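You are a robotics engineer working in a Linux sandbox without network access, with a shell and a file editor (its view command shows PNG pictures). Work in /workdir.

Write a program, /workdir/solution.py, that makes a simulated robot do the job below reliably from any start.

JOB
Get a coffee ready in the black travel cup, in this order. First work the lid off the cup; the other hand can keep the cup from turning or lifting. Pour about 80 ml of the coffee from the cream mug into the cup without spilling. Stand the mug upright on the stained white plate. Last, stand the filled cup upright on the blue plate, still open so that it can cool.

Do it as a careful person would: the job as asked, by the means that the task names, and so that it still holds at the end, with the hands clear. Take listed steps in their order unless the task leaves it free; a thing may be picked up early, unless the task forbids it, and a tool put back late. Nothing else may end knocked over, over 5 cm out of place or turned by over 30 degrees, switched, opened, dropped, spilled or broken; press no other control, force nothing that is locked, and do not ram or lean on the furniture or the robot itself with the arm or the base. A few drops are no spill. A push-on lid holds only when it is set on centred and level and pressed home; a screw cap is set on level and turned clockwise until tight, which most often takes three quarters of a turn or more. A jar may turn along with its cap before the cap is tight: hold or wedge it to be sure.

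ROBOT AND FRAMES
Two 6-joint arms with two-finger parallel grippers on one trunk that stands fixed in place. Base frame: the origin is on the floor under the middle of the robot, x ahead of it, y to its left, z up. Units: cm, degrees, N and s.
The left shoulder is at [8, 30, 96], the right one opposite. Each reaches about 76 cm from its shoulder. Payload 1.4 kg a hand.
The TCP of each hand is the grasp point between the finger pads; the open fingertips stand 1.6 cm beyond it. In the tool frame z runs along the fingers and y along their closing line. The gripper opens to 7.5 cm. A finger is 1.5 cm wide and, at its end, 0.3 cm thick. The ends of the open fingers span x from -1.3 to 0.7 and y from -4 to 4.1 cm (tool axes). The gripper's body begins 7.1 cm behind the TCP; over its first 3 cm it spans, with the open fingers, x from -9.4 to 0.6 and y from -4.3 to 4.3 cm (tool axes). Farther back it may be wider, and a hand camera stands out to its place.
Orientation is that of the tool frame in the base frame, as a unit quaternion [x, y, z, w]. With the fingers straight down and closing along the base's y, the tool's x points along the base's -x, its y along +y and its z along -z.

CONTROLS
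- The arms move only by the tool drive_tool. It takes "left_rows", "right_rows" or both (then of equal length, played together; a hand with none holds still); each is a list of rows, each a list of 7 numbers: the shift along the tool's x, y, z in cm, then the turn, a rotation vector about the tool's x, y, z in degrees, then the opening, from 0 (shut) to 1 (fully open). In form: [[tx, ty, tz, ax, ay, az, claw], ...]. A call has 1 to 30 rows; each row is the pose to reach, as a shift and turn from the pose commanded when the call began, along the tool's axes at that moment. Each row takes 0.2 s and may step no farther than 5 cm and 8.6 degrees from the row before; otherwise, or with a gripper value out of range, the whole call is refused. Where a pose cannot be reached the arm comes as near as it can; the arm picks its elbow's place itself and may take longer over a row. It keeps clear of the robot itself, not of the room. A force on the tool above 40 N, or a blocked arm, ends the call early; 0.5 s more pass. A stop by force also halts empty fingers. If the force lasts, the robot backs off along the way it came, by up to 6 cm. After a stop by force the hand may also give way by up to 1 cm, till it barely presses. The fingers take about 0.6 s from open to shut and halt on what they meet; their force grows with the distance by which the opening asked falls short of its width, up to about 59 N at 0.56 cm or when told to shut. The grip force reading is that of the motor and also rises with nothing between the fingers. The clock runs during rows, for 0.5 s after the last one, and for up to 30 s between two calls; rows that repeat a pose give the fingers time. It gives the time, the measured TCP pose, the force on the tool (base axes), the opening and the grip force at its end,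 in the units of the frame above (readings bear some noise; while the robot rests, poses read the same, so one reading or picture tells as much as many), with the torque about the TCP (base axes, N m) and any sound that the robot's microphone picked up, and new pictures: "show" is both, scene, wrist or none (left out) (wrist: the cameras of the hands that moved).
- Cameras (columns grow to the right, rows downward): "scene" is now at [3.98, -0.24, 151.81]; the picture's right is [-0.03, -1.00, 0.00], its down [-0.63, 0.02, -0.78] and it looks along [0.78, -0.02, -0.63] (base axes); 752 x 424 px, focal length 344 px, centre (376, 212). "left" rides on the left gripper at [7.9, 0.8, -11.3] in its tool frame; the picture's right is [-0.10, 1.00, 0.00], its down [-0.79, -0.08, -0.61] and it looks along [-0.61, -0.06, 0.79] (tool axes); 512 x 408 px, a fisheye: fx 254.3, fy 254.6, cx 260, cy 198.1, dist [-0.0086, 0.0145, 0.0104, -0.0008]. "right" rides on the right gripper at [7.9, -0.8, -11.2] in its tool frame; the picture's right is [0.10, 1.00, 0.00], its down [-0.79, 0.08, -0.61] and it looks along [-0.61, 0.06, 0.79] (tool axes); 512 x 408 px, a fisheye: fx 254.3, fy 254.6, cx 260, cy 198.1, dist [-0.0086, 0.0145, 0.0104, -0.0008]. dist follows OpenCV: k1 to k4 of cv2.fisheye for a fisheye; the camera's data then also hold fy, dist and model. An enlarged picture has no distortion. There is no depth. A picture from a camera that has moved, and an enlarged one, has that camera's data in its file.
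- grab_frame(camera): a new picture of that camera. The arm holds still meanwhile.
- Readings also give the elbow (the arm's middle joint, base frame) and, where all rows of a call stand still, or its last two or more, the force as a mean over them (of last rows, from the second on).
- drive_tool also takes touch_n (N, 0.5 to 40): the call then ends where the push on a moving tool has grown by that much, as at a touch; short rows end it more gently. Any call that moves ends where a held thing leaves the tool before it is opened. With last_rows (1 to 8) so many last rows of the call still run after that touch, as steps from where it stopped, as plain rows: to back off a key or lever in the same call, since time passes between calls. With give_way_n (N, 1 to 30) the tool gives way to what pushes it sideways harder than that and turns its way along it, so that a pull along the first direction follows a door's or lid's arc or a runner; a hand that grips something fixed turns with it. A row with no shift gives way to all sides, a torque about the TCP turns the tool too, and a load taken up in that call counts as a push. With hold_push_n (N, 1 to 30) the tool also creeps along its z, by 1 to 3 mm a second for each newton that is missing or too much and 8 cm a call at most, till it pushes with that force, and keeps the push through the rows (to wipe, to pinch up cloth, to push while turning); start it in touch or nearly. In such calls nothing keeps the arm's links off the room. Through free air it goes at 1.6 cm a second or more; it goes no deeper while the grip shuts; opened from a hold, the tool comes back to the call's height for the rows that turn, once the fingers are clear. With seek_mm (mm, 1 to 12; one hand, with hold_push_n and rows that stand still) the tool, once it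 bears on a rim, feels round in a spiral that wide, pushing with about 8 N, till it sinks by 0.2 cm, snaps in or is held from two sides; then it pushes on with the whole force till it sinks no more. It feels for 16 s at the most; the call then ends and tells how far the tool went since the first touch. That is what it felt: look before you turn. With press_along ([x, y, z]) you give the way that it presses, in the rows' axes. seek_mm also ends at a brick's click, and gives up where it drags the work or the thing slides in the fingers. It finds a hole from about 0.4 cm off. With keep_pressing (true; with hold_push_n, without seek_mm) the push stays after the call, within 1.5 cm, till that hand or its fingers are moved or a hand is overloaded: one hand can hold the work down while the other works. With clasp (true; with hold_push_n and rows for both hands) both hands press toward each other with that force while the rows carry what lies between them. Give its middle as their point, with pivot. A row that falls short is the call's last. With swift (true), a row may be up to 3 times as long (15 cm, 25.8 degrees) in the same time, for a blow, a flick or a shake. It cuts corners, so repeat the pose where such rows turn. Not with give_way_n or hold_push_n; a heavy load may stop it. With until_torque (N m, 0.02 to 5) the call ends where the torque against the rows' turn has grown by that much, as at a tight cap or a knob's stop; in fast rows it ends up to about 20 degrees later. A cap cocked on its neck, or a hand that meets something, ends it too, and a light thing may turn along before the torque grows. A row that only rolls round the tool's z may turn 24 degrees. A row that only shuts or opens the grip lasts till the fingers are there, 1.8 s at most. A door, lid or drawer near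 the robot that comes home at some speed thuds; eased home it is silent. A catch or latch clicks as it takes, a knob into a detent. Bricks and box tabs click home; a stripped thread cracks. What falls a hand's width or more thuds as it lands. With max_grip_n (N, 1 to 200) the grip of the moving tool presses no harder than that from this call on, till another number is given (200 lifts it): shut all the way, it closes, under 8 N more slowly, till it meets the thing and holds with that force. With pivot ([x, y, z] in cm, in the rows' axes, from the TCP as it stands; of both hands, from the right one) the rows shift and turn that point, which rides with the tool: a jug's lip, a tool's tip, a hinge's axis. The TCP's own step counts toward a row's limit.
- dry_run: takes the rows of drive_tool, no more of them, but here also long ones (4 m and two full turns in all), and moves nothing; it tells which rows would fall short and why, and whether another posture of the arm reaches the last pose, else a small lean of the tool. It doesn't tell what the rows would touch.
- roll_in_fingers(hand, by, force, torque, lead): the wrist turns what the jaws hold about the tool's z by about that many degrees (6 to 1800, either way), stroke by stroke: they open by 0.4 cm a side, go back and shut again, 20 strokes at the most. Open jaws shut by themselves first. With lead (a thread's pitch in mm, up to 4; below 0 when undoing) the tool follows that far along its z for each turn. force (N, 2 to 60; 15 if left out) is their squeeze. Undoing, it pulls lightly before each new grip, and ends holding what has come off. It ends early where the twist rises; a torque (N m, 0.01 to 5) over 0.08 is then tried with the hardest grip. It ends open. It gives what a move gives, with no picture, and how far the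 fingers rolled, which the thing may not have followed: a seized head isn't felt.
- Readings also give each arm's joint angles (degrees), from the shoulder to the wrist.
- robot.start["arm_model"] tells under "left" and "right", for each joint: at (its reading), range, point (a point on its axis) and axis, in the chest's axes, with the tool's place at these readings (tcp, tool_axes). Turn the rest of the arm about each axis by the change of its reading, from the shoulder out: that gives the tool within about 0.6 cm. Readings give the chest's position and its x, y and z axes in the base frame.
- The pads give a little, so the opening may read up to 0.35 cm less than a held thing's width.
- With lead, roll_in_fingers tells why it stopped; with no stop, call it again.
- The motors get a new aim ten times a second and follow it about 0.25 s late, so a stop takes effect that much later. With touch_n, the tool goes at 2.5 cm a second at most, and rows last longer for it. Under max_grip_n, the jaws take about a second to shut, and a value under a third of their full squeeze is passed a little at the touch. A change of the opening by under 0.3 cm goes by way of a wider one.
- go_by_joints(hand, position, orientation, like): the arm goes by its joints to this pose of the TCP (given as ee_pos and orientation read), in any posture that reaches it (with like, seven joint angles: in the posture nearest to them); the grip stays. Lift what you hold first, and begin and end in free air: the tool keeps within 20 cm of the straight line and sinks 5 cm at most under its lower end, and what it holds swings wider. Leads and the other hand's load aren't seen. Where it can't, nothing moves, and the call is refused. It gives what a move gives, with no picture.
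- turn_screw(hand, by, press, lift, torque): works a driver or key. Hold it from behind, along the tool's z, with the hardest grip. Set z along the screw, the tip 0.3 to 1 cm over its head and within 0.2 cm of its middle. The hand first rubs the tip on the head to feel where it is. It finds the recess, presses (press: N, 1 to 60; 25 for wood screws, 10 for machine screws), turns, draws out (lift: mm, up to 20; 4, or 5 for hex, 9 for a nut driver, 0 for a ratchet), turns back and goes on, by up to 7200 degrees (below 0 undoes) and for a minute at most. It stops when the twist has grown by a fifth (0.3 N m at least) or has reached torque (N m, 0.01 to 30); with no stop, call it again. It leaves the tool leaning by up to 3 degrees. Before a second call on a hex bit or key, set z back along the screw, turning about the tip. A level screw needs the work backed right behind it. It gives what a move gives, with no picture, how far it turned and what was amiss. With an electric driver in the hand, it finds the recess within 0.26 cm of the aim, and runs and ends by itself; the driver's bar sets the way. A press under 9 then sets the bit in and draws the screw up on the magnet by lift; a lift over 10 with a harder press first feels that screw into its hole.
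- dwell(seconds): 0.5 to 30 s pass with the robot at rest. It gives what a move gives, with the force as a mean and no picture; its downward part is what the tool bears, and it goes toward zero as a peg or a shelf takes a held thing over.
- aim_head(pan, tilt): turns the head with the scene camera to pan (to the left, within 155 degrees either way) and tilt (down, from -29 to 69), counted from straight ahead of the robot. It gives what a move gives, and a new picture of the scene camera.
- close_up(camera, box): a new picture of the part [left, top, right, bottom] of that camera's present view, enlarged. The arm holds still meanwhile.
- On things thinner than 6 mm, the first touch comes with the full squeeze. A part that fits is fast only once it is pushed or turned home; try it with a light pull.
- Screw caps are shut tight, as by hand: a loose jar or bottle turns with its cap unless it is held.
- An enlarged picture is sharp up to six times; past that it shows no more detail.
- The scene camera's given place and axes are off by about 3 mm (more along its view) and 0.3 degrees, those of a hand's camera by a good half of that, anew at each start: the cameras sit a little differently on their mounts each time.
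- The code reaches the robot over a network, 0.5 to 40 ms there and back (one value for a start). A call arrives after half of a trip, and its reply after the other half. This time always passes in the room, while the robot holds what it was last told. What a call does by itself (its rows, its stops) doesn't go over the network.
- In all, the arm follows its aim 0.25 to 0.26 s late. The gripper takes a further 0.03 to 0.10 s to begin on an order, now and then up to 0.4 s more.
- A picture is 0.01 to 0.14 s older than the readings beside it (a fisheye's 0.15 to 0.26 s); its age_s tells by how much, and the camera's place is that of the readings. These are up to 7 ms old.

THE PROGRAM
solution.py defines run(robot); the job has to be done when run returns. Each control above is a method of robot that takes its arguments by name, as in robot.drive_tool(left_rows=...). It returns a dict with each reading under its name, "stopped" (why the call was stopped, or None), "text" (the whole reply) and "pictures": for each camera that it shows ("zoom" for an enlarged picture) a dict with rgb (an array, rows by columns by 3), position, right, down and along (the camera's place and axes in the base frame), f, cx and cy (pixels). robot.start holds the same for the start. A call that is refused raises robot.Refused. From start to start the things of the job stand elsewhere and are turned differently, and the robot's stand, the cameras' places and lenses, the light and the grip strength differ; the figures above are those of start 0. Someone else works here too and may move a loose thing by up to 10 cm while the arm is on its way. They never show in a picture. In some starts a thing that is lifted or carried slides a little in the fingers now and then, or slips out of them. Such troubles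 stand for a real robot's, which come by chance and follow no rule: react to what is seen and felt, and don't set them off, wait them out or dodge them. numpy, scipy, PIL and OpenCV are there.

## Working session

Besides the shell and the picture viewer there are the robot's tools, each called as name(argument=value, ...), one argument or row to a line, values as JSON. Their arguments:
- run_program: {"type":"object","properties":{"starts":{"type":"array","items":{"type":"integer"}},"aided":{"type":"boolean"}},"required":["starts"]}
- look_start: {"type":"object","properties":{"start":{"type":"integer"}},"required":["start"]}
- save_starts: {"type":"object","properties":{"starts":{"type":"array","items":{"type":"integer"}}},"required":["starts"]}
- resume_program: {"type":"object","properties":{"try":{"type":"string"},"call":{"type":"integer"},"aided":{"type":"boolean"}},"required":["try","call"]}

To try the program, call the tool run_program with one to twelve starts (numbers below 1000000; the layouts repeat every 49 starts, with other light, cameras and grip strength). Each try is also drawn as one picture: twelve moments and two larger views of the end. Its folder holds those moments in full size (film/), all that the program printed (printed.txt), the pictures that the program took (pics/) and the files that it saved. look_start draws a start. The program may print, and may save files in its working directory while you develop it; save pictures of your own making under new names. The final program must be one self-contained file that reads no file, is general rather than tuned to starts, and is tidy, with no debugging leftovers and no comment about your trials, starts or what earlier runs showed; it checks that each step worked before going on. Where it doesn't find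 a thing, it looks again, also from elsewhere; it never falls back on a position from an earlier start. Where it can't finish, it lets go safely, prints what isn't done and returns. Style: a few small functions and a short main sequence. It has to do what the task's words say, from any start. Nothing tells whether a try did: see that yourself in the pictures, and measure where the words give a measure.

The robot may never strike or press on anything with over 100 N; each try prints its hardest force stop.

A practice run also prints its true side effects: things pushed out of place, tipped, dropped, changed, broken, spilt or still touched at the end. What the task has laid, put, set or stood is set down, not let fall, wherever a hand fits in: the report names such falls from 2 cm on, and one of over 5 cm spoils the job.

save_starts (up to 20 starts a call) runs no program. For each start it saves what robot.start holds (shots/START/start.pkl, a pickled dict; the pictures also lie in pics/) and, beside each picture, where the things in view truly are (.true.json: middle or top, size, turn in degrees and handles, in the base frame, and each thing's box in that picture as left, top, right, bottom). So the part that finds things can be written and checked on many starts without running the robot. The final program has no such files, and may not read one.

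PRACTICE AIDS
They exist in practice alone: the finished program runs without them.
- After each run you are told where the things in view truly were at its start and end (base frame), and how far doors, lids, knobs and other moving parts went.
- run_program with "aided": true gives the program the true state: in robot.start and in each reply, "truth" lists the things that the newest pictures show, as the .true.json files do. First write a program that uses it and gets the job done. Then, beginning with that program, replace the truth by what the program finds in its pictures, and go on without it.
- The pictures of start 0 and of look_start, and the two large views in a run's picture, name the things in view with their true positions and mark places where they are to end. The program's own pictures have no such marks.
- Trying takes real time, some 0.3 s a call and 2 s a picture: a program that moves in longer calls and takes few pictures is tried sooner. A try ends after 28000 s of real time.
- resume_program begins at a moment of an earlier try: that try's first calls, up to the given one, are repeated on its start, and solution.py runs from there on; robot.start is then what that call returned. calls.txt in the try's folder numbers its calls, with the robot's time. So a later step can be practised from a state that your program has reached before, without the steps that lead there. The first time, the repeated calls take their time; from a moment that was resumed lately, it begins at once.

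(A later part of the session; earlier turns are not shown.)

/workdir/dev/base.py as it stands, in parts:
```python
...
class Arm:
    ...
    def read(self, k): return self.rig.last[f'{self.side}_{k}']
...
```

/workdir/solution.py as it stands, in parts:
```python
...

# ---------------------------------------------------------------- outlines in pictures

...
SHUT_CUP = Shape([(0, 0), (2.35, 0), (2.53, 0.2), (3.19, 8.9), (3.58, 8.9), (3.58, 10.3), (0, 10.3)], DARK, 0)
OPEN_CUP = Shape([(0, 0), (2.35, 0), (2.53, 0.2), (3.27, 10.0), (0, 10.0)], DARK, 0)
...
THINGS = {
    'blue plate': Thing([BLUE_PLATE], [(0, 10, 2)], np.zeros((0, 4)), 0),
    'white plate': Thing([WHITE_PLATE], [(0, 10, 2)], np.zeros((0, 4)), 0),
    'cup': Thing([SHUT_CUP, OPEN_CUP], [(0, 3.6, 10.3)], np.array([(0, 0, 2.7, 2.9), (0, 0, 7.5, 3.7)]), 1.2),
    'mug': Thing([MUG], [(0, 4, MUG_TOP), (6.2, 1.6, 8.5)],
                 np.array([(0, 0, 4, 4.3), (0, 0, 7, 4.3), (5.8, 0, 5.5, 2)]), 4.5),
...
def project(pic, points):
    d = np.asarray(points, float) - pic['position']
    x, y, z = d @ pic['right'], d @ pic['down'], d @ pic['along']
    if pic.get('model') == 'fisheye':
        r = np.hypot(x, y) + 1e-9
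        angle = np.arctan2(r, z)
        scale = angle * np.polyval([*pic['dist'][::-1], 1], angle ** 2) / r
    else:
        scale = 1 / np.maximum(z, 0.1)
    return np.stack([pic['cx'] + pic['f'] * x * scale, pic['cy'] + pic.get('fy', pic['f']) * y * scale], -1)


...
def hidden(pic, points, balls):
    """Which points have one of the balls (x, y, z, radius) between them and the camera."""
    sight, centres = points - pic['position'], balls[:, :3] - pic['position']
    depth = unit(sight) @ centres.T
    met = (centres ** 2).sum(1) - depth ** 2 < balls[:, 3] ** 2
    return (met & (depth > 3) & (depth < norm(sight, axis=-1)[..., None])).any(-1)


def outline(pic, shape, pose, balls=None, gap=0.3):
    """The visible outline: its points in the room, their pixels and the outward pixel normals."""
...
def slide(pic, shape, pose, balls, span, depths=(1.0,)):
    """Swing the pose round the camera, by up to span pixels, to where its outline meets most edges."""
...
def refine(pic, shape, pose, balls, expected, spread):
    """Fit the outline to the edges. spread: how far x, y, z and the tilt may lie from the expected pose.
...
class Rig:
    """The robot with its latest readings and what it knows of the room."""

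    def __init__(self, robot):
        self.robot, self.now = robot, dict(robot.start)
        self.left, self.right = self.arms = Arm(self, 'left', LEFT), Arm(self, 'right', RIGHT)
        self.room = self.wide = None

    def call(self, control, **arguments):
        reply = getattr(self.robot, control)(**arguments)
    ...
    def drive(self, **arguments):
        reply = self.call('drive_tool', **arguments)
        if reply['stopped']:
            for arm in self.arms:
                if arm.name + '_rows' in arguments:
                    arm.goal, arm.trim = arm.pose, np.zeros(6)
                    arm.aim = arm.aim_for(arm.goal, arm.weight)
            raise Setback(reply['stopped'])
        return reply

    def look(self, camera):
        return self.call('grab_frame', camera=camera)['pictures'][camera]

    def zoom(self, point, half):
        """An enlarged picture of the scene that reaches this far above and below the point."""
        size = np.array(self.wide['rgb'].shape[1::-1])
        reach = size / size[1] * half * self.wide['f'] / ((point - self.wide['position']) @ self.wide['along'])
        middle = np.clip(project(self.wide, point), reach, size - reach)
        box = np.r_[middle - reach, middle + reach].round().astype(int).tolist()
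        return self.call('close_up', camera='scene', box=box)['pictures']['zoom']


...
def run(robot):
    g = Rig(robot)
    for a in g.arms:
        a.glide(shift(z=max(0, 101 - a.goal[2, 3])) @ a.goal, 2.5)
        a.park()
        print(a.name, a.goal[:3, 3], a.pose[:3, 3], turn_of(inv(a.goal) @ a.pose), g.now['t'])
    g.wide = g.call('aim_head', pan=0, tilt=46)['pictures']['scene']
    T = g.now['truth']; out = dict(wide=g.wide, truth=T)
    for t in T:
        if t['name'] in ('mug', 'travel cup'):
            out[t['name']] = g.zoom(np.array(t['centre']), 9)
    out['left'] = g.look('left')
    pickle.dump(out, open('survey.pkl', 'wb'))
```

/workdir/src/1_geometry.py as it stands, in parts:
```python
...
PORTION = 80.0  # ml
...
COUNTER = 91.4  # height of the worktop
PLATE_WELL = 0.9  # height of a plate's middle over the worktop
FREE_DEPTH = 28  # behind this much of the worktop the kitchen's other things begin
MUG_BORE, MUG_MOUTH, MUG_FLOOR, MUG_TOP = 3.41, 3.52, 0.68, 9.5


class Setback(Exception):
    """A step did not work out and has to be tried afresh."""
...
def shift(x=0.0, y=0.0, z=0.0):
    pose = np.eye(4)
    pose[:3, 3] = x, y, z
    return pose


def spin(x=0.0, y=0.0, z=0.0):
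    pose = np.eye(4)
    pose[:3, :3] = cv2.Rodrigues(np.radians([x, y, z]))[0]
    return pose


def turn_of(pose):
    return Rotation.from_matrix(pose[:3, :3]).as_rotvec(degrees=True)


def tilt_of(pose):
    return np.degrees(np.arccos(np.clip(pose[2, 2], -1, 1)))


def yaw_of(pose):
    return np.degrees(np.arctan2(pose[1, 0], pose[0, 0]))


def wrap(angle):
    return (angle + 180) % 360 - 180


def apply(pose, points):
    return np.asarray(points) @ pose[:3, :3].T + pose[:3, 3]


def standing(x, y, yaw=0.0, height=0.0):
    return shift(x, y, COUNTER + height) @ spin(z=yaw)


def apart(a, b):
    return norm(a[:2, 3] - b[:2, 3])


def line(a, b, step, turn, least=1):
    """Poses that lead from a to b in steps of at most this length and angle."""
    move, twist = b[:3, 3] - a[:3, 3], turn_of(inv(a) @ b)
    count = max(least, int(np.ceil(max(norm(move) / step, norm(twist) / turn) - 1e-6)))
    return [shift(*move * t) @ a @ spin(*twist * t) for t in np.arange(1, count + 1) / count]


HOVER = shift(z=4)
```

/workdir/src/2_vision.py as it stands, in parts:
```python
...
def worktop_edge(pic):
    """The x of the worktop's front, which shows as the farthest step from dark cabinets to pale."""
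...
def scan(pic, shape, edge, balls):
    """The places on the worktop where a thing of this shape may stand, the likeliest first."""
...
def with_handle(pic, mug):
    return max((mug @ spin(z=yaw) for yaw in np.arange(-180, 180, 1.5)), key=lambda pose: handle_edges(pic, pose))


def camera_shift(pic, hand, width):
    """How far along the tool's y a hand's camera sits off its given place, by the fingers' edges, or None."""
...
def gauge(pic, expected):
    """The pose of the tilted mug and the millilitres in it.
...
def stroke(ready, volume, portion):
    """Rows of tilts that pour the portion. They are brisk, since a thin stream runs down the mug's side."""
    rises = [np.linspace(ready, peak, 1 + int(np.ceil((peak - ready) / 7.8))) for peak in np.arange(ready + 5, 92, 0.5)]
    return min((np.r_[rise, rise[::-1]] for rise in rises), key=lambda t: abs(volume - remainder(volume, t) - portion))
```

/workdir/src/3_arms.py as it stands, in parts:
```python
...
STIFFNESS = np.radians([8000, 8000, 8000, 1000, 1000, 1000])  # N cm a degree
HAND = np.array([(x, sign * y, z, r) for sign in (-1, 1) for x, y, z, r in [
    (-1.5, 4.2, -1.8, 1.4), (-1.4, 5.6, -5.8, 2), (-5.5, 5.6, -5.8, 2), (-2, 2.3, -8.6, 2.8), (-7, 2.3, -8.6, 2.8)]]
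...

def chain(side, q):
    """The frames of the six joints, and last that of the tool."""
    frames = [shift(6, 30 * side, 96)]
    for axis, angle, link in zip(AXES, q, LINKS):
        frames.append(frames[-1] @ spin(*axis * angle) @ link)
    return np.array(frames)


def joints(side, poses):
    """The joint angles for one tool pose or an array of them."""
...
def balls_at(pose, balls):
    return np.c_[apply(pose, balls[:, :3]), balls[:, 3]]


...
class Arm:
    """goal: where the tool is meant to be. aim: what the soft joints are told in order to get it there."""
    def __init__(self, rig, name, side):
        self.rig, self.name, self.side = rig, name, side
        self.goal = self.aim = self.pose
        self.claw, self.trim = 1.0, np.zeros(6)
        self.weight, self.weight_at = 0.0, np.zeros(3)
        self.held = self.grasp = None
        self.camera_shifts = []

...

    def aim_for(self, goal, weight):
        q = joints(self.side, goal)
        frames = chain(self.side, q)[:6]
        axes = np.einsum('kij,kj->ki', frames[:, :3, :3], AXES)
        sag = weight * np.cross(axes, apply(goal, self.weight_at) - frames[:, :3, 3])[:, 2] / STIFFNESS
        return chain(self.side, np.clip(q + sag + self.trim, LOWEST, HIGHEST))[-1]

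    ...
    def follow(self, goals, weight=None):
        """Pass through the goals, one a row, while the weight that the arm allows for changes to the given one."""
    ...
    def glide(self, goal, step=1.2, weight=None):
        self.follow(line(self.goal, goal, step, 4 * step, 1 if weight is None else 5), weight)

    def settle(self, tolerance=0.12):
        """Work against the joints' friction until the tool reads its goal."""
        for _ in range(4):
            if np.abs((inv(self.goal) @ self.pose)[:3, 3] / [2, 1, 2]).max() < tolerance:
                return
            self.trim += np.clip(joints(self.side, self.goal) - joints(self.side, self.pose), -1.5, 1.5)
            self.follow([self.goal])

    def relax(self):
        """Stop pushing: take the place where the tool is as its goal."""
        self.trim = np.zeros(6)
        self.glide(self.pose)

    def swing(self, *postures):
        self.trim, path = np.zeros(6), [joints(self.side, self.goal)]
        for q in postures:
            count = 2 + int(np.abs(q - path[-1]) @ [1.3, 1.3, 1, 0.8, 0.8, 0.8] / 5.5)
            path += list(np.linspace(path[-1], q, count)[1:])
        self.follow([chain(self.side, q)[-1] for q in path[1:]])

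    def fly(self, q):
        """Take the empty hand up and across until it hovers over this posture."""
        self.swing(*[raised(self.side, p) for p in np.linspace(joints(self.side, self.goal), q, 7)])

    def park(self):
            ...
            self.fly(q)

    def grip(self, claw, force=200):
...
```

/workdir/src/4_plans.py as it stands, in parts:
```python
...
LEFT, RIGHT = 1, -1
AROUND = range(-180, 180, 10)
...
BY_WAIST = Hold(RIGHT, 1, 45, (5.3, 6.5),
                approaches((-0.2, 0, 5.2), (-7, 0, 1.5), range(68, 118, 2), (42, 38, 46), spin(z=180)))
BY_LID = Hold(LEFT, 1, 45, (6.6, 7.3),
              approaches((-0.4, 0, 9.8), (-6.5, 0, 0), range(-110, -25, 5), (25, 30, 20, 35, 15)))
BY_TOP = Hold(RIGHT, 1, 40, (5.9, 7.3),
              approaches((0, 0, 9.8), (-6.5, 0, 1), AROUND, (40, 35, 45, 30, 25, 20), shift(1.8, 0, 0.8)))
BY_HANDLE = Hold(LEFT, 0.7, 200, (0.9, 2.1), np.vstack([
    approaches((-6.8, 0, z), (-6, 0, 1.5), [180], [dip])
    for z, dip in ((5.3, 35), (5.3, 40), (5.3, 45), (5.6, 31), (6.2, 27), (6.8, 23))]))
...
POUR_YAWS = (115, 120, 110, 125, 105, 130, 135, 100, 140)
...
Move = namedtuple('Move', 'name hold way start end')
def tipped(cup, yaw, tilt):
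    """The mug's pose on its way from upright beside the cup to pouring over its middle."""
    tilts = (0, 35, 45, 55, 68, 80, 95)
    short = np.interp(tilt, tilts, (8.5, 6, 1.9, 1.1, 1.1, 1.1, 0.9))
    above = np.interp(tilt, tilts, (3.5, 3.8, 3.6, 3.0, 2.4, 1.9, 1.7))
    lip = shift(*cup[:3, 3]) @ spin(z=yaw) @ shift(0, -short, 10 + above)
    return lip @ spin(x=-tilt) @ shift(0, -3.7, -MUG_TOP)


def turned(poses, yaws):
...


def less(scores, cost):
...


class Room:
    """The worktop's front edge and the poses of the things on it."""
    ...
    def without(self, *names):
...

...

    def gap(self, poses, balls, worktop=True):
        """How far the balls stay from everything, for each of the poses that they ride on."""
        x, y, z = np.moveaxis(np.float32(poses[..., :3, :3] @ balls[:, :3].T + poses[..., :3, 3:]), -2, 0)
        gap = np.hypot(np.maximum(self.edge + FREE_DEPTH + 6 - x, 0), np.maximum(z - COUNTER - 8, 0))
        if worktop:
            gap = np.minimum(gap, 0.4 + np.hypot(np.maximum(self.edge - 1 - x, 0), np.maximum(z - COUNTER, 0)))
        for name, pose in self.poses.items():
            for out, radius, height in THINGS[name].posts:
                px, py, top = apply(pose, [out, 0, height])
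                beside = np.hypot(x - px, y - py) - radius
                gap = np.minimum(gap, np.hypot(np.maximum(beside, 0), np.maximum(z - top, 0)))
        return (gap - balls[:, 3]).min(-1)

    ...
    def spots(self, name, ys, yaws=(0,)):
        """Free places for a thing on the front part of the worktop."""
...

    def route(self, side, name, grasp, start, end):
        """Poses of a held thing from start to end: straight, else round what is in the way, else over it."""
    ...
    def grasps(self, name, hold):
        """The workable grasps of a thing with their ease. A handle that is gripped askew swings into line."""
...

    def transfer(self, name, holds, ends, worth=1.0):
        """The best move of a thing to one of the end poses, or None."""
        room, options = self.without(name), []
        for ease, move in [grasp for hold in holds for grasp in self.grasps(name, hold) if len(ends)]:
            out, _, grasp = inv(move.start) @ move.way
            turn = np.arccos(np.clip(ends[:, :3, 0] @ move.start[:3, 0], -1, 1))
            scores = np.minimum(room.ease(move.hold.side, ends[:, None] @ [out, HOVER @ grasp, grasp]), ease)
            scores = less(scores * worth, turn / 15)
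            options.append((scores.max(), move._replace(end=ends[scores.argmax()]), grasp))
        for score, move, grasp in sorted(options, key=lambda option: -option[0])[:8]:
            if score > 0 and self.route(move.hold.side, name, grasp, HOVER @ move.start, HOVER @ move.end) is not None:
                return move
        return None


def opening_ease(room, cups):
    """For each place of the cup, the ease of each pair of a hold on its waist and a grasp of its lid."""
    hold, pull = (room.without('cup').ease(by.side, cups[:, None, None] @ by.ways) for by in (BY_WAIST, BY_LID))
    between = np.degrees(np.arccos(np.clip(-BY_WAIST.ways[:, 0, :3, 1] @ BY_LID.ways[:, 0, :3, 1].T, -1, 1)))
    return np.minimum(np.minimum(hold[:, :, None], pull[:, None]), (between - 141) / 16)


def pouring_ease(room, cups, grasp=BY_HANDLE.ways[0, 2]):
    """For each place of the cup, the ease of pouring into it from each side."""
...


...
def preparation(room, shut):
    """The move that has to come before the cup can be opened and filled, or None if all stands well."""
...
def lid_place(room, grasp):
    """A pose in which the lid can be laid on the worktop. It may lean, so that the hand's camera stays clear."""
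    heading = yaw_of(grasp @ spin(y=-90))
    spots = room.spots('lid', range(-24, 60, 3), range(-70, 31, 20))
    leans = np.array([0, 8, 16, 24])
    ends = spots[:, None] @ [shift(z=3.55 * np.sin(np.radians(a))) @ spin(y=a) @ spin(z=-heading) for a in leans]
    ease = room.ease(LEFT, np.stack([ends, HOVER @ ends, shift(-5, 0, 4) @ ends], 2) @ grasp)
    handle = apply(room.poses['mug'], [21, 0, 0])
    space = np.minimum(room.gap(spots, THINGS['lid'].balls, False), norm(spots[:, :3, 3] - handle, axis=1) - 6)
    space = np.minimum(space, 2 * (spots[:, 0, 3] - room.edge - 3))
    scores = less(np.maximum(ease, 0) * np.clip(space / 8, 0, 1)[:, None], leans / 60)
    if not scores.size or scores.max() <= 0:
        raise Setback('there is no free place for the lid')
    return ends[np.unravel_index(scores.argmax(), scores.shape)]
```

View /workdir/pics/m.png

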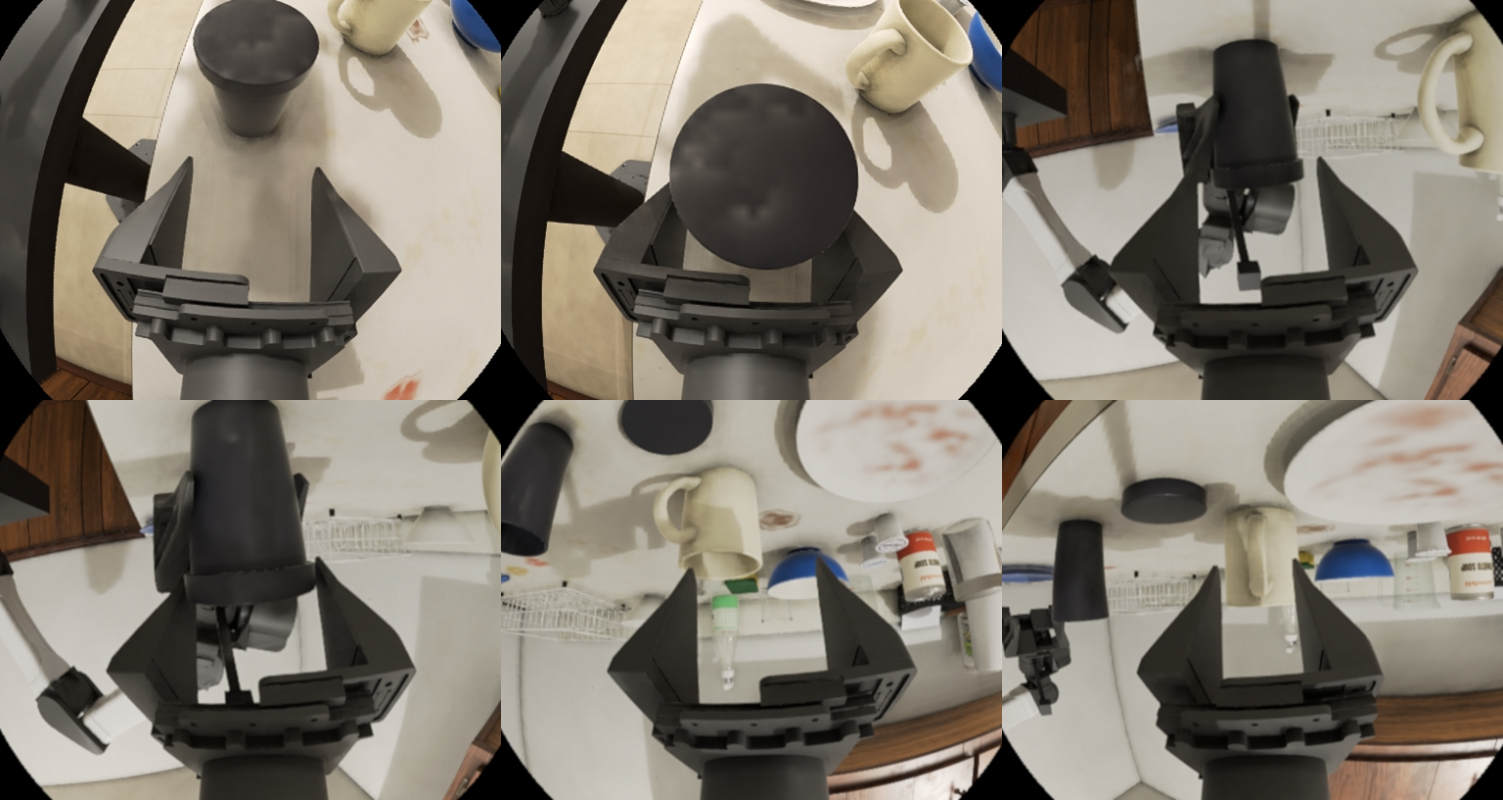

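```bash
cd /workdir && python - <<'E'
import re
p='src/3_arms.py'; s=open(p).read()
old=s[s.index("HAND = np.array"):s.index("def chain")]
new='''PALM = np.array([(x, y, -8.6, 2.8) for x in (-2, -7) for y in (-2.3, 2.3)]
                + [(-4.4, 0, -13, 3.8), (-4.4, 0, -18, 4.5), (2.5, 0, -10, 1.6), (5.5, 0, -11, 1.6), (8.7, 0, -12.3, 2.1)])
HAND = np.vstack([PALM, [(x, sign * y, z, r) for sign in (-1, 1) for x, y, z, r in
                         [(-1.5, 4.2, -1.8, 1.4), (-1.4, 5.6, -5.8, 2), (-5.5, 5.6, -5.8, 2)]]])


'''
s=s.replace(old,new)
s=s.replace("""        self.held = self.grasp = None
""","""        self.move = self.grasp = self.load = self.way_out = None
""")
s=s.replace('''    def aim_for(self''','''    def body(self):
        """Balls that fill the arm, the hand and the fingers."""
        fingers = [(-0.2 - 0.4 * back, sign * (self.width / 2 + 0.2 + 0.24 * back), 1.4 - back, 0.45 + 0.25 * back)
                   for back in np.arange(0, 7.5, 0.6) for sign in (-1, 1)]
        bends = chain(self.side, joints(self.side, self.pose))[1:5, :3, 3]
        links = np.linspace(bends[:-1], bends[1:], 6, endpoint=False).reshape(-1, 3)
        return np.vstack([balls_at(self.pose, np.vstack([PALM, fingers])), np.c_[links, np.full(len(links), 5)]])

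    def aim_for(self''')
open(p,'w').write(s)
p='src/4_plans.py'; s=open(p).read()
s=s.replace("spots = room.spots('lid', range(-24, 60, 3), range(-70, 31, 20))","spots = room.spots('lid', range(-24, 42, 2), range(-70, 31, 20))")
s=s.replace("scores = less(np.maximum(ease, 0) * np.clip(space / 8, 0, 1)[:, None], leans / 60)","""far = norm(spots[:, :2, 3] - room.poses['cup'][:2, 3], axis=1)
    scores = less(np.maximum(ease, 0) * np.clip(space / 6, 0, 1)[:, None], leans / 60 + far[:, None] / 150)""")
open(p,'w').write(s)
E
cat > src/6_rig.py <<'E'
# ---------------------------------------------------------------- the robot

class Rig:
    """The robot with its latest readings and what it knows of the room."""

    def __init__(self, robot):
        self.robot, self.now = robot, dict(robot.start)
        self.arms = {LEFT: Arm(self, 'left', LEFT), RIGHT: Arm(self, 'right', RIGHT)}
        self.room, self.wide = Room(None, {}), None
        self.shapes = {name: thing.shapes[0] for name, thing in THINGS.items()}
        self.volumes = []

    @property
    def shut(self):
        return self.shapes['cup'] is SHUT_CUP

    @property
    def poured(self):
        return self.volumes[0] - self.volumes[-1] if self.volumes else 0.0

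    def call(self, control, **arguments):
        try:
            reply = getattr(self.robot, control)(**arguments)
        except self.robot.Refused as refusal:
            raise Setback(refusal) from refusal
        self.now.update(reply)
        return reply

    def drive(self, **arguments):
        reply = self.call('drive_tool', **arguments)
        if reply['stopped']:
            for arm in self.arms.values():
                if arm.name + '_rows' in arguments:
                    arm.goal, arm.trim = arm.pose, np.zeros(6)
                    arm.aim = arm.aim_for(arm.goal, arm.weight)
            raise Setback(reply['stopped'])
        return reply

    def zoom(self, point, half):
        """An enlarged picture of the scene that reaches this far above and below the point."""
        size = np.array(self.wide['rgb'].shape[1::-1])
        reach = size / size[1] * half * self.wide['f'] / ((point - self.wide['position']) @ self.wide['along'])
        middle = np.clip(project(self.wide, point), reach, size - reach)
        box = np.r_[middle - reach, middle + reach].round().astype(int).tolist()
        return self.call('close_up', camera='scene', box=box)['pictures']['zoom']

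    def covers(self, name):
        """Balls that fill whatever may hide this thing."""
        things = [balls_at(pose, THINGS[other].balls) for other, pose in self.room.without(name, 'lid').poses.items()]
        return np.vstack([arm.body() for arm in self.arms.values()] + things)

    def match(self, name, guess):
        """Look closely whether the thing stands about here, and if so note its place."""
        _, radius, height = THINGS[name].posts[0]
        guess, balls = self.room.resting(name, guess), self.covers(name)
        pic = self.zoom(apply(guess, [0, 0, height / 2]), max(9, radius + 2))
        fits = [(*refine(pic, shape, slide(pic, shape, guess, balls, 21), balls, guess, (1, 1, 0.5, 0.3)), shape)
                for shape in THINGS[name].shapes]
        pose, share, shape = max(fits, key=lambda fit: fit[1])
        if share > 0.55:
            self.room.poses[name] = self.room.resting(name, with_handle(pic, pose) if name == 'mug' else pose)
            self.shapes[name] = shape
        return share > 0.55

    def find(self, name):
        if name in self.room.poses and self.match(name, self.room.poses[name]):
            return True
        places = scan(self.wide, self.shapes[name], self.room.edge, self.covers(name))
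        return any(self.match(name, place) for place in places)

    def survey(self):
        """Take the arms out of the view and find everything, turning the head if need be."""
        for arm in self.arms.values():
            arm.park()
        missing = [name for name in THINGS if name != 'lid']
        for pan, tilt in (0, 46), (22, 44), (-22, 44), (0, 58):
            self.wide = self.call('aim_head', pan=pan, tilt=tilt)['pictures']['scene']
            self.room.edge = self.room.edge or worktop_edge(self.wide)
            missing = [name for name in missing if not self.find(name)]
            if not missing:
                return self.shut or self.find('lid')
        raise Setback(f'the {missing[0]} is not in sight')

    def confirm(self, *names):
        """Make sure that these things, as far as they can be seen, still stand where they stood."""
        for name in names:
            shape, known, balls = self.shapes[name], self.room.poses[name], self.covers(name)
            points = outline(self.wide, shape, known)[0]
            if hidden(self.wide, points, balls).mean() < 0.5:
                pic = self.zoom(points.mean(0), max(9, THINGS[name].posts[0][1] + 2))
                pose, share = refine(pic, shape, slide(pic, shape, known, balls, 9), balls, known, (1, 1, 0.5, 0.3))
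                if share < 0.4 or apart(pose, known) > 1.2:
                    raise Setback(f'the {name} is no longer where it was')

    def sight(self, arm, name, expected, span):
        """The thing's pose by the hand's camera, and so with the same error as the arm's readings."""
        pic = self.call('grab_frame', camera=arm.name)['pictures'][arm.name]
        offset = camera_shift(pic, arm.pose, arm.width) if arm.claw else None
        arm.camera_shifts += [] if offset is None else [offset]
        pic['position'] = pic['position'] + arm.pose[:3, 1] * np.median(arm.camera_shifts or [0])
        shape, balls = self.shapes[name], self.covers(name)
        rough = slide(pic, shape, expected, balls, span, 1 + np.array([0, -span, span]) / 450)
        pose, share = refine(pic, shape, rough, balls, expected, (2, 2, 2, 5))
        if share < 0.4:
            raise Setback(f'the {name} is not where the hand expects it')
        return pose


E
cat > src/7_steps.py <<'E'
# ---------------------------------------------------------------- handling

def take(rig, move):
    """Close in on a thing under the hand's own camera, and grip it."""
    arm, known = rig.arms[move.hold.side], rig.room.poses[move.name]
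    out, half, home = inv(known) @ move.way
    arm.claw = move.hold.claw
    arm.fly(joints(arm.side, move.way[0]))
    rig.confirm('cup', 'mug')
    arm.swing(joints(arm.side, move.way[0]))
    seen = known
    for stage, span in (half, 45), (home, 12):
        seen = rig.sight(arm, move.name, seen, span)
        arm.way_out = seen @ out
        arm.glide(seen @ stage, 0.8)
        arm.settle()
    arm.grip(0, move.hold.force)
    arm.move, arm.load = move, inv(move.way[2]) @ move.start
    stray = (seen - known)[:2, 3]
    arm.grasp = inv(shift(*stray - np.clip(stray, -1.5, 1.5)) @ move.start) @ arm.goal
    arm.weight_at = apply(arm.load, [0, 0, 4])
    if not holding(arm):
        raise Setback(f'the fingers have missed the {move.name}')


def holding(arm):
    return arm.move is not None and arm.move.hold.widths[0] < arm.width < arm.move.hold.widths[1]


def lift(rig, arm):
    arm.glide(HOVER @ arm.goal, 0.7, THINGS[arm.move.name].weight)
    rig.room = rig.room.without(arm.move.name)


def carry(rig, arm, end):
    path = rig.room.route(arm.side, arm.move.name, inv(arm.load), arm.goal @ inv(arm.grasp), end)
    if path is None:
        raise Setback(f'there is no free way for the {arm.move.name}')
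    arm.follow(path @ arm.grasp)


def release(arm):
    """Open the fingers and draw them back the way they came."""
    if arm.move:
        move, arm.move = arm.move, None
        arm.glide(arm.goal, weight=0)
        arm.relax()
        arm.way_out = arm.goal @ inv(move.way[2]) @ move.way[0]
        arm.grip(move.hold.claw)
    if arm.way_out is not None:
        way_out, arm.way_out = arm.way_out, None
        arm.glide(way_out)


def put(rig, arm, end):
    """Lower what the hand holds till it bears on its support, and let go."""
    arm.glide(end @ arm.grasp, 0.6)
    arm.glide(shift(z=-1) @ end @ arm.grasp, 0.3, 0)
    rig.room.poses[arm.move.name] = rig.room.resting(arm.move.name, end)
    release(arm)


def perform(rig, move):
    arm = rig.arms[move.hold.side]
    take(rig, move)
    lift(rig, arm)
    carry(rig, arm, HOVER @ move.end)
    put(rig, arm, move.end)


def let_go(rig):
    """Set down whatever is still held, where it came from, and clear the hands."""
    for arm in rig.arms.values():
        if holding(arm) and arm.move.name not in rig.room.poses:
            here = arm.goal @ inv(arm.grasp)
            arm.glide(HOVER @ arm.move.start @ arm.grasp)
            put(rig, arm, arm.move.start)
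        release(arm)


# ---------------------------------------------------------------- the job

def prepare(rig):
    """Move the cup and the mug, if need be, to where the hands can work on them."""
    for _ in range(5):
        move = preparation(rig.room, rig.shut)
        if not move:
            return
        perform(rig, move)
        rig.survey()
    raise Setback('the cup and the mug do not come to stand within reach')


def pull_apart(rig):
    """Raise the lid and push the cup down, a little at a time, till they part."""
    left, right = rig.arms.values()
    gap, rest = (left.pose - right.pose)[2, 3], right.goal
    for _ in range(10):
        rows = {}
        for arm, rise in (left, 0.8), (right, -0.8):
            goals = line(arm.goal, shift(z=rise) @ arm.goal, 0.2, 1)
            rows.update(arm.rows([arm.aim_for(goal, 0) for goal in goals]))
            arm.goal = goals[-1]
        rig.drive(**rows)
        if (left.pose - right.pose)[2, 3] - gap > 2 or 'pop' in rig.now['text']:
            right.glide(rest)
            return
    raise Setback('the lid does not come off')


def open_cup(rig):
    prepare(rig)
    left, right = rig.arms.values()
    cup = rig.room.poses['cup']
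    ease = opening_ease(rig.room, cup[None])[0]
    waist, top = np.unravel_index(ease.argmax(), ease.shape)
    place = lid_place(rig.room, inv(LID_SEAT) @ BY_LID.ways[top, 2])
    take(rig, Move('cup', BY_WAIST, cup @ BY_WAIST.ways[waist], cup, None))
    take(rig, Move('cup', BY_LID, cup @ BY_LID.ways[top], cup, None))
    pull_apart(rig)
    left.follow([shift(z=3.5) @ cup @ way @ left.load @ left.grasp for way in BY_LID.ways[top, ::-1]])
    left.move = left.move._replace(name='lid', start=place)
    left.load, left.grasp = left.load @ LID_SEAT, inv(LID_SEAT) @ left.grasp
    release(right)
    right.park()
    carry(rig, left, HOVER @ place)
    put(rig, left, place)


def aim_lip(rig, arm, yaw, tilt, rise=0.0):
    """Tip the mug beside the cup, not so far that it runs, and see where it is and what it holds.

    Returns how far its lip is off the aim, and the millilitres.
    """
    cup = rig.room.poses['cup']
    for angle in (tilt - 6, tilt):
        target = shift(z=rise) @ tipped(cup, yaw, angle)
        arm.glide(target @ arm.grasp, 0.9)
    pic = rig.zoom((apply(target, [0, 0, MUG_TOP]) + apply(cup, [0, 0, 5])) / 2, 10)
    mug, volume = gauge(pic, target)
    arm.grasp = inv(mug) @ arm.goal
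    balls = np.vstack([rig.covers('cup'), balls_at(mug, THINGS['mug'].balls)])
    seen, share = refine(pic, OPEN_CUP, slide(pic, OPEN_CUP, cup, balls, 15), balls, cup, (1, 1, 0.5, 0.3))
    if share < 0.5:
        raise Setback('the cup is no longer where it was')
    rig.room.poses['cup'] = shift(*seen[:3, 3])
    aim = tipped(rig.room.poses['cup'], yaw, tilt)
    return norm(apply(mug, MUG_LIP) - apply(aim, MUG_LIP)), volume


def pour(rig):
    prepare(rig)
    arm, cup = rig.arms[LEFT], rig.room.poses['cup']
    take(rig, max(rig.room.grasps('mug', BY_HANDLE), key=lambda grasp: grasp[0])[1])
    lift(rig, arm)
    yaw = POUR_YAWS[pouring_ease(rig.room, cup[None], inv(arm.load))[0].argmax()]
    carry(rig, arm, tipped(cup, yaw, 0) @ shift(z=1))
    rig.confirm('cup')
    aim_lip(rig, arm, yaw, 38, 1.5)
    for _ in range(4):
        miss, volume = aim_lip(rig, arm, yaw, 52)
        if miss < 0.5:
            break
    rig.volumes.append(volume)
    cup = rig.room.poses['cup']
    arm.follow([tipped(cup, yaw, tilt) @ arm.grasp for tilt in stroke(52, volume, PORTION - rig.poured)], arm.weight - 0.8)
    rig.volumes.append(aim_lip(rig, arm, yaw, 58)[1])
    for tilt in (45, 35, 0):
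        arm.glide(shift(z=1) @ tipped(cup, yaw, tilt) @ arm.grasp)
    ends = turned(shift(z=PLATE_WELL) @ rig.room.poses['white plate'], AROUND)
    move = rig.room.without('white plate').best_end([(1, arm.move)], ends)
    carry(rig, arm, HOVER @ move.end)
    rig.confirm('white plate')
    put(rig, arm, move.end)


def serve(rig, name, plate, holds):
    ends = turned(shift(z=PLATE_WELL) @ rig.room.poses[plate], AROUND)
    move = rig.room.without(plate).transfer(name, holds, ends)
    if not move:
        raise Setback(f'the {name} or the {plate} is out of reach')
    perform(rig, move)


def run(robot):
    rig = Rig(robot)
    for arm in rig.arms.values():
        arm.glide(shift(z=max(0, COUNTER + 10 - arm.goal[2, 3])) @ arm.goal, 2.5)
    rig.survey()
    open_cup(rig)
    rig.survey()
    if rig.shut:
        raise Setback('shut')
    pour(rig)
    rig.survey()
    serve(rig, 'cup', 'blue plate', [BY_TOP])
    rig.survey()
    print('poured', rig.volumes)
E
python - <<'E'
p='/workdir/src/4_plans.py'; s=open(p).read()
s=s.replace('''    def gap(self, poses''','''    def resting(self, name, pose):
        """The pose of a thing that stands upright at this place, on the worktop or on a plate."""
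        plates = [plate for other, plate in self.without(name).poses.items() if 'plate' in other]
        return standing(*pose[:2, 3], yaw_of(pose), PLATE_WELL * any(apart(pose, plate) < 8 for plate in plates))

    def gap(self, poses''')
old=s[s.index("    def transfer("):s.index("def opening_ease")]
new='''    def best_end(self, grasps, ends, worth=1.0):
        """The best move from one of the grasps to one of the end poses, or None."""
        options = []
        for ease, move in grasps if len(ends) else []:
            out, _, grasp = inv(move.start) @ move.way
            turn = np.arccos(np.clip(ends[:, :3, 0] @ move.start[:3, 0], -1, 1))
            scores = self.without(move.name).ease(move.hold.side, ends[:, None] @ [out, HOVER @ grasp, grasp])
            scores = less(np.minimum(scores, ease) * worth, turn / 15)
            options.append((scores.max(), move._replace(end=ends[scores.argmax()]), grasp))
        for score, move, grasp in sorted(options, key=lambda option: -option[0])[:8]:
            start, end = HOVER @ move.start, HOVER @ move.end
            if score > 0 and self.route(move.hold.side, move.name, grasp, start, end) is not None:
                return move
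        return None

    def transfer(self, name, holds, ends, worth=1.0):
        return self.best_end([grasp for hold in holds for grasp in self.grasps(name, hold)], ends, worth)


'''
s=s.replace(old,new)
s=s.replace("@ shift(0, -3.7, -MUG_TOP)","@ shift(*-MUG_LIP)")
open(p,'w').write(s)
p='/workdir/src/1_geometry.py'; s=open(p).read()
s=s.replace("HOVER = shift(z=4)\n","HOVER, LID_SEAT = shift(z=4), shift(z=8.9)\n").replace("3.41, 3.52, 0.68, 9.5\n","3.41, 3.52, 0.68, 9.5\nMUG_LIP = np.array([0, 3.7, MUG_TOP])\n")
open(p,'w').write(s)
E
cat > dev/hooks.py <<'E'


# ================================================================ logging for practice only
import pickle, time, traceback
np.set_printoptions(precision=2, suppress=True, linewidth=200)
_LOG, _REC, _N = open('log.txt', 'w'), [], [0]
_RIG = []
def _log(*a):
    print(f'[{_N[0]}]', *a, file=_LOG, flush=True)
def _truth():
    out = {}
    for t in _RIG[0].now.get('truth') or []:
        c = t['centre']
        if t['name'] == 'mug': out['mug'] = (np.array(c) - apply(spin(z=t['yaw']), [1.8, 0, 4.73]), t['yaw'], t['tilt'], t['foot_top_z'][0])
        if t['name'] == 'travel cup': out['cup'] = (np.array(c) - [0, 0, 5], 0, t['tilt'], t['foot_top_z'][0])
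        if t['name'] == 'travel cup lid': out['lid'] = (np.array(c) - [0, 0, 0.7], 0, t['tilt'], t['foot_top_z'][0])
        if t['name'] == 'side plate': out['white plate' if c[1] > 0 else 'blue plate'] = (np.array(c) - [0, 0, 1], 0, t['tilt'], t['foot_top_z'][0])
    return out
def _tr(name):
    t = _truth().get(name)
    return '' if t is None else f'true {t[0].round(1)} yaw {t[1]} tilt {t[2]} foot {t[3] - COUNTER:.1f}'
def _hd(P): return f"h{yaw_of(P @ spin(y=-90)):.0f}/d{tilt_of(P) - 90:.0f}"
def _xy(P): return 'None' if P is None else f"({P[0, 3]:.1f},{P[1, 3]:.1f},{P[2, 3] - COUNTER:.1f};{yaw_of(P):.0f})"
def _wrap(owner, name, after=None, before=None):
    d = globals()
    if owner is None and name not in d or owner is not None and not hasattr(owner, name): return
    f = d[name] if owner is None else getattr(owner, name)
    def g(*a, **k):
        if before: before(*a, **k)
        try:
            r = f(*a, **k)
        except Setback as s:
            if not hasattr(s, 'told'): s.told = 1; _log('SETBACK in', name, s, 'shares', _SH[-2:])
            raise
        if after: after(r, *a, **k)
        return r
    d.__setitem__(name, g) if owner is None else setattr(owner, name, g)
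_SH = []
def _call(r, rig, control, **k):
    _RIG[:] = [rig]; _N[0] += 1
    for cam, p in (r.get('pictures') or {}).items(): p['file'] = f'{_N[0]:03d}_{cam}'
    note = [l for l in r['text'].split('\n') if not l.startswith(('t:', 'left_', 'right_', 'chest', 'head', 'taken')) and 'joints allow' not in l and 'pics/' not in l]
    if control == 'drive_tool' and note: _log('note', note)
    _REC.append(dict(kind='call', n=_N[0], control=control, t=rig.now['t'], truth=r.get('truth'), now={k: v for k, v in rig.now.items() if k.startswith(('left_', 'right_'))},
                     arms={a.name: dict(goal=a.goal, aim=a.aim, pose=a.pose, trim=a.trim.copy(), weight=a.weight, grasp=a.grasp, load=a.load) for a in rig.arms.values()}, room=dict(rig.room.poses), edge=rig.room.edge,
                     pics={c: _meta(p) for c, p in (r.get('pictures') or {}).items()}))
def _meta(p): return {k: v for k, v in p.items() if k not in ('rgb', 'colours')}
def _refine(r, pic, shape, pose, balls, expected, spread):
    _SH.append(round(float(r[1]), 2))
    _REC.append(dict(kind='refine', n=_N[0], pic=_meta(pic), shape=next(k for k, v in globals().items() if v is shape), pose=pose, balls=balls, expected=expected, spread=spread, result=r))
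def _match(r, rig, name, guess, *a):
    t = _truth().get(name); P = rig.room.poses.get(name)
    _log(' match', name, _xy(P) if r else 'NO ' + _xy(guess), _SH[-len(THINGS[name].shapes):], '' if t is None or not r else f"err {(P[:3, 3] - t[0]).round(1)} {wrap(yaw_of(P) - t[1]) * (name == 'mug'):.0f} tilt {t[2]}")
def _sight(r, rig, arm, name, expected, *a):
    if r is None: return _log(' sight', arm.name, name, 'NONE', _SH[-1])
    c = [0, 0, 5]; R = arm.pose[:3, :3]
    _log(' sight', arm.name, name, _SH[-1], 'd', apply(r, c) - apply(expected, c), 'turn', turn_of(r @ inv(expected)).round(1), 'cam', np.round(arm.camera_shifts[-1:], 2), _tr(name))
def _peek(arm, tag):
    if arm.move and 'truth' in arm.rig.robot.start and PEEK:
        arm.rig.call('grab_frame', camera=arm.name)
    if arm.move: _log(tag, arm.name, arm.move.name, 'w', arm.width, 'goal', _xy(arm.goal @ inv(arm.grasp)), 'read', _xy(arm.pose @ inv(arm.grasp)), _tr(arm.move.name) if PEEK else '')
_wrap(Rig, 'call', _call); _wrap(None, 'refine', _refine); _wrap(Rig, 'match', _match); _wrap(Rig, 'sight', _sight)
_wrap(Rig, 'confirm', lambda r, rig, *n: _log(' confirm', n, _SH[-2:]))
_wrap(Rig, 'survey', None, lambda rig: _log('SURVEY t', rig.now['t']))
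_wrap(None, 'take', lambda r, rig, m: _log('taken w', rig.arms[m.hold.side].width, 'off', (inv(rig.arms[m.hold.side].goal) @ rig.arms[m.hold.side].pose)[:3, 3], 'trim', rig.arms[m.hold.side].trim),
      lambda rig, m: _log('TAKE', m.name, next(k for k, v in globals().items() if v is m.hold), _hd(m.way[2]), _xy(m.start), '>', _xy(m.end), 'q', joints(m.hold.side, m.way[2]).round()))
_wrap(None, 'lift', lambda r, rig, arm: _peek(arm, 'lifted'))
_wrap(None, 'carry', lambda r, rig, arm, end: _peek(arm, 'carried'))
_wrap(None, 'release', None, lambda arm: _peek(arm, 'release'))
_wrap(None, 'pull_apart', lambda r, rig: [_peek(a, 'parted') for a in rig.arms.values()])
_wrap(None, 'gauge', lambda r, pic, e: (_REC.append(dict(kind='gauge', n=_N[0], pic=_meta(pic), expected=e, result=r)), _log(' gauge ml', round(r[1], 1), 'tilt', round(tilt_of(e)), round(tilt_of(r[0]), 1), 'lip d', apply(r[0], MUG_LIP) - apply(e, MUG_LIP), 'turn', turn_of(inv(e) @ r[0]).round(1), 'true tilt', (_truth().get('mug') or [0] * 3)[2])))
_wrap(None, 'aim_lip', lambda r, rig, *a: _log(' aimed', np.round(r, 2), 'cup', _xy(rig.room.poses['cup']), _SH[-1], _tr('cup')))
_wrap(None, 'stroke', lambda r, *a: _log('stroke', np.round(a, 1), 'peak', r.max()))
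PEEK = True
_run = run
def run(robot):
    t0 = time.time()
    try:
        _run(robot)
    except Exception:
        print(traceback.format_exc()[-400:]); _log(traceback.format_exc())
    _log('END real', round(time.time() - t0), 'sim', _RIG[0].now['t'])
    pickle.dump(_REC, open('rec.pkl', 'wb'))
E
cat > dev/build.sh <<'E'
#!/bin/bash
cd /workdir
cat src/[1-9]*.py > solution.py
[ "$1" = final ] || cat dev/hooks.py >> solution.py
[ "$1" = nopeek ] && echo "PEEK = False" >> solution.py
python -m py_compile solution.py && wc -l solution.py
E
chmod +x dev/build.sh; dev/build.sh
```

```text
1118 solution.py
```

run_program(
  starts=[16],
  aided=true,
)

```text
start 16: the program ran to its end; ended at 170 s after 106 calls; force stops 0; side effects: travel cup tipped; picture: runs/016_start16/film.png
truly, at the start (base frame, cm): travel cup middle [52.7, -15.4, 96.4], turned 31.0 degrees; mug middle [46.7, 3.4, 96.1], turned 174.0 degrees; side plate middle [46.2, 30.9, 92.4], turned 162.0 degrees; side plate middle [57.2, -34.4, 92.4], turned 11.0 degrees; travel cup lid middle [52.7, -15.4, 101.0], turned 31.0 degrees; coffee drawer middle [57.6, -43.5, 75.9], slid to 0.0 (shut 0.0, open 38.0)
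truly, at the end (base frame, cm): travel cup middle [54.8, 14.3, 94.5], turned 85.0 degrees; mug middle [46.7, 3.4, 96.1], turned 174.0 degrees; side plate middle [46.2, 30.9, 92.4], turned 162.0 degrees; side plate middle [57.2, -34.4, 92.4], turned 11.0 degrees; pod jar lid middle [69.0, 49.0, 102.8], turned -28.0 degrees
truly, parts that move: coffee drawer slides from 0 (shut) to 380 (open) mm: 0 at the start, 0 to 0 on the way, 0 at the end; utensil drawer slides from 0 (shut) to 380 (open) mm: 0 at the start, 0 to 0 on the way, 0 at the end
Traceback (most recent call last):
  File "solution.py", line 1114, in run
    _run(robot)
    ~~~~^^^^^^^
  File "solution.py", line 1028, in run
    rig.survey()
    ~~~~~~~~~~^^
  File "solution.py", line 1066, in g
    r = f(*a, **k)
  File "solution.py", line 811, in survey
    raise Setback(f'the {missing[0]} is not in sight')
<run_path>.Setback: the cup is not in sight
```

```bash
cd /workdir; cut -c1-250 runs/016_start16/log.txt | head -70
```

```text
[2] SURVEY t 2.5
[6]  match blue plate (57.4,-34.4,0.0;-0) [1.0] err [ 0.2 -0.   0. ] -0 tilt 0
[7]  match white plate (46.0,30.6,0.0;-0) [0.94] err [-0.2 -0.3  0. ] -0 tilt 0
[8]  match cup (52.5,-15.4,0.0;0) [0.89, 0.36] err [-0.2  0.   0. ] 0 tilt 0
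[9]  match mug (48.4,3.1,0.0;174) [0.89] err [-0.1 -0.2  0. ] -0 tilt 0
[9] TAKE cup BY_TOP h-30/d40 (52.5,-15.4,0.0;0) > (41.8,-15.0,0.0;0) q [ 28.  25.  79.  43. -40.  46.]
[12]  confirm ('cup', 'mug') [0.89, 0.9]
[14]  sight right cup 1.0 d [ 0.36 -0.45 -0.36] turn [-0.8  3.6 -0. ] cam [0.04] true [ 52.7 -15.4  91.4] yaw 0 tilt 0 foot 0.0
[17]  sight right cup 0.98 d [-0.13  0.16  0.27] turn [-0.8 -1.9  0.1] cam [0.03] true [ 52.7 -15.4  91.4] yaw 0 tilt 0 foot 0.0
[21] taken w 7.02 off [-0.01  0.08  0.06] trim [-0.16  0.87 -0.11 -0.05 -0.2   0.07]
[23] lifted right cup w 7.02 goal (52.5,-15.4,4.0;0) read (52.6,-15.5,3.4;-0) true [ 52.7 -15.5  94.8] yaw 0 tilt 1 foot 3.4
[25] carried right cup w 7.02 goal (41.8,-15.0,4.0;-0) read (42.0,-15.2,3.5;-0) true [ 42.  -15.3  94.8] yaw 0 tilt 1 foot 3.3
[28] release right cup w 7.02 goal (41.8,-15.0,-1.0;-0) read (42.5,-15.1,0.0;-0) true [ 42.3 -15.2  91.4] yaw 0 tilt 0 foot 0.0
[32] SURVEY t 56.4
[37]  match blue plate (57.5,-34.5,0.0;-0) [1.0] err [ 0.3 -0.1  0. ] -0 tilt 0
[38]  match white plate (46.0,30.6,0.0;-0) [0.9] err [-0.2 -0.3  0. ] -0 tilt 0
[39]  match cup (42.2,-15.2,0.0;0) [0.9, 0.46] err [-0.1 -0.   0. ] 0 tilt 0
[40]  match mug (48.4,3.1,0.0;174) [0.89] err [-0.1 -0.2  0. ] -0 tilt 0
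[40] TAKE cup BY_WAIST h88/d46 (42.2,-15.2,0.0;0) > None q [ -0.  21. 101.  57.  44.  92.]
[44]  confirm ('cup', 'mug') [0.9, 0.89]
[46]  sight right cup 0.87 d [-0.64  0.61 -1.4 ] turn [-2.8  4.1 -0. ] cam [0.16] true [ 42.3 -15.2  91.4] yaw 0 tilt 0 foot 0.0
[49]  sight right cup 0.77 d [0.43 0.15 0.66] turn [-0.1 -1.6  0.1] cam [0.01] true [ 42.3 -15.2  91.4] yaw 0 tilt 0 foot 0.0
[51] taken w 5.82 off [-0.09 -0.07  0.21] trim [ 0.38 -0.45  0.37 -0.34 -0.29  0.1 ]
[51] TAKE cup BY_LID h-70/d35 (42.2,-15.2,0.0;0) > None q [-47.  32.  70.  25. -19.  14.]
[54]  confirm ('cup', 'mug') [0.77, 0.69]
[56]  sight left cup 0.58 d [-0.99 -1.08  1.44] turn [ 0.4 -2.7 -0. ] cam [] true [ 41.8 -15.1  91.4] yaw 0 tilt 0 foot 0.0
[59]  sight left cup 0.72 d [ 0.26 -0.07  0.36] turn [0.1 0.2 0. ] cam [] true [ 41.8 -15.1  91.4] yaw 0 tilt 0 foot 0.0
[65] taken w 7.08 off [-0.3   0.1   0.01] trim [-0.58  1.21  1.   -2.27 -0.01 -0.35]
[68] note ['heard: pop']
[69] note ['heard: snap']
[70] parted left cup w 7.08 goal (42.2,-15.2,2.4;0) read (42.0,-14.9,0.4;1) true [ 41.7 -15.2  91.5] yaw 0 tilt 2 foot 0.0
[71] parted right cup w 5.81 goal (42.2,-15.2,0.0;0) read (41.9,-15.1,-0.1;-0) true [ 41.7 -15.2  91.5] yaw 0 tilt 2 foot 0.0
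[73] release right cup w 5.82 goal (42.2,-15.2,0.0;0) read (40.8,-12.7,0.9;3) true [ 40.5 -12.8  92.7] yaw 0 tilt 2 foot 1.1
[82] carried left lid w 7.13 goal (57.8,16.0,5.4;62) read (59.3,14.3,4.1;61) true [59.2 13.5 94.3] yaw 0 tilt 85 foot -0.5
[85] release left lid w 7.03 goal (57.8,16.0,0.4;62) read (58.7,14.8,1.6;61) true [59.7 13.5 94.4] yaw 0 tilt 84 foot -0.6
[89] SURVEY t 140.8
[93]  match blue plate (57.5,-34.5,0.0;-0) [1.0] err [ 0.3 -0.1  0. ] -0 tilt 0
[94]  match white plate (46.0,30.6,0.0;-0) [0.89] err [-0.2 -0.3  0. ] -0 tilt 0
[95]  match cup NO (42.2,-15.2,0.0;0) [0.0, 0.0] 
[96]  match cup NO (52.3,12.4,0.0;0) [0.2, 0.14] 
[97]  match mug (48.4,3.1,0.0;174) [0.9] err [-0.1 -0.2  0. ] -0 tilt 0
[99]  match cup NO (42.2,-15.2,0.0;0) [0.0, 0.0] 
[100]  match cup NO (52.7,13.6,0.0;0) [0.19, 0.2] 
[102]  match cup NO (42.2,-15.2,0.0;0) [0.0, 0.0] 
[103]  match cup NO (52.3,12.0,0.0;0) [0.18, 0.14] 
[105]  match cup NO (42.2,-15.2,0.0;0) [0.0, 0.0] 
[106]  match cup NO (52.3,13.2,0.0;0) [0.16, 0.17] 
[106] SETBACK in survey the cup is not in sight shares [0.16, 0.17]
[106] Traceback (most recent call last):
  File "solution.py", line 1114, in run
    _run(robot)
    ~~~~^^^^^^^
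  File "solution.py", line 1028, in run
    rig.survey()
    ~~~~~~~~~~^^
  File "solution.py", line 1066, in g
    r = f(*a, **k)
  File "solution.py", line 811, in survey
    raise Setback(f'the {missing[0]} is not in sight')
<run_path>.Setback: the cup is not in sight

[106] END real 366 sim 166.6
```

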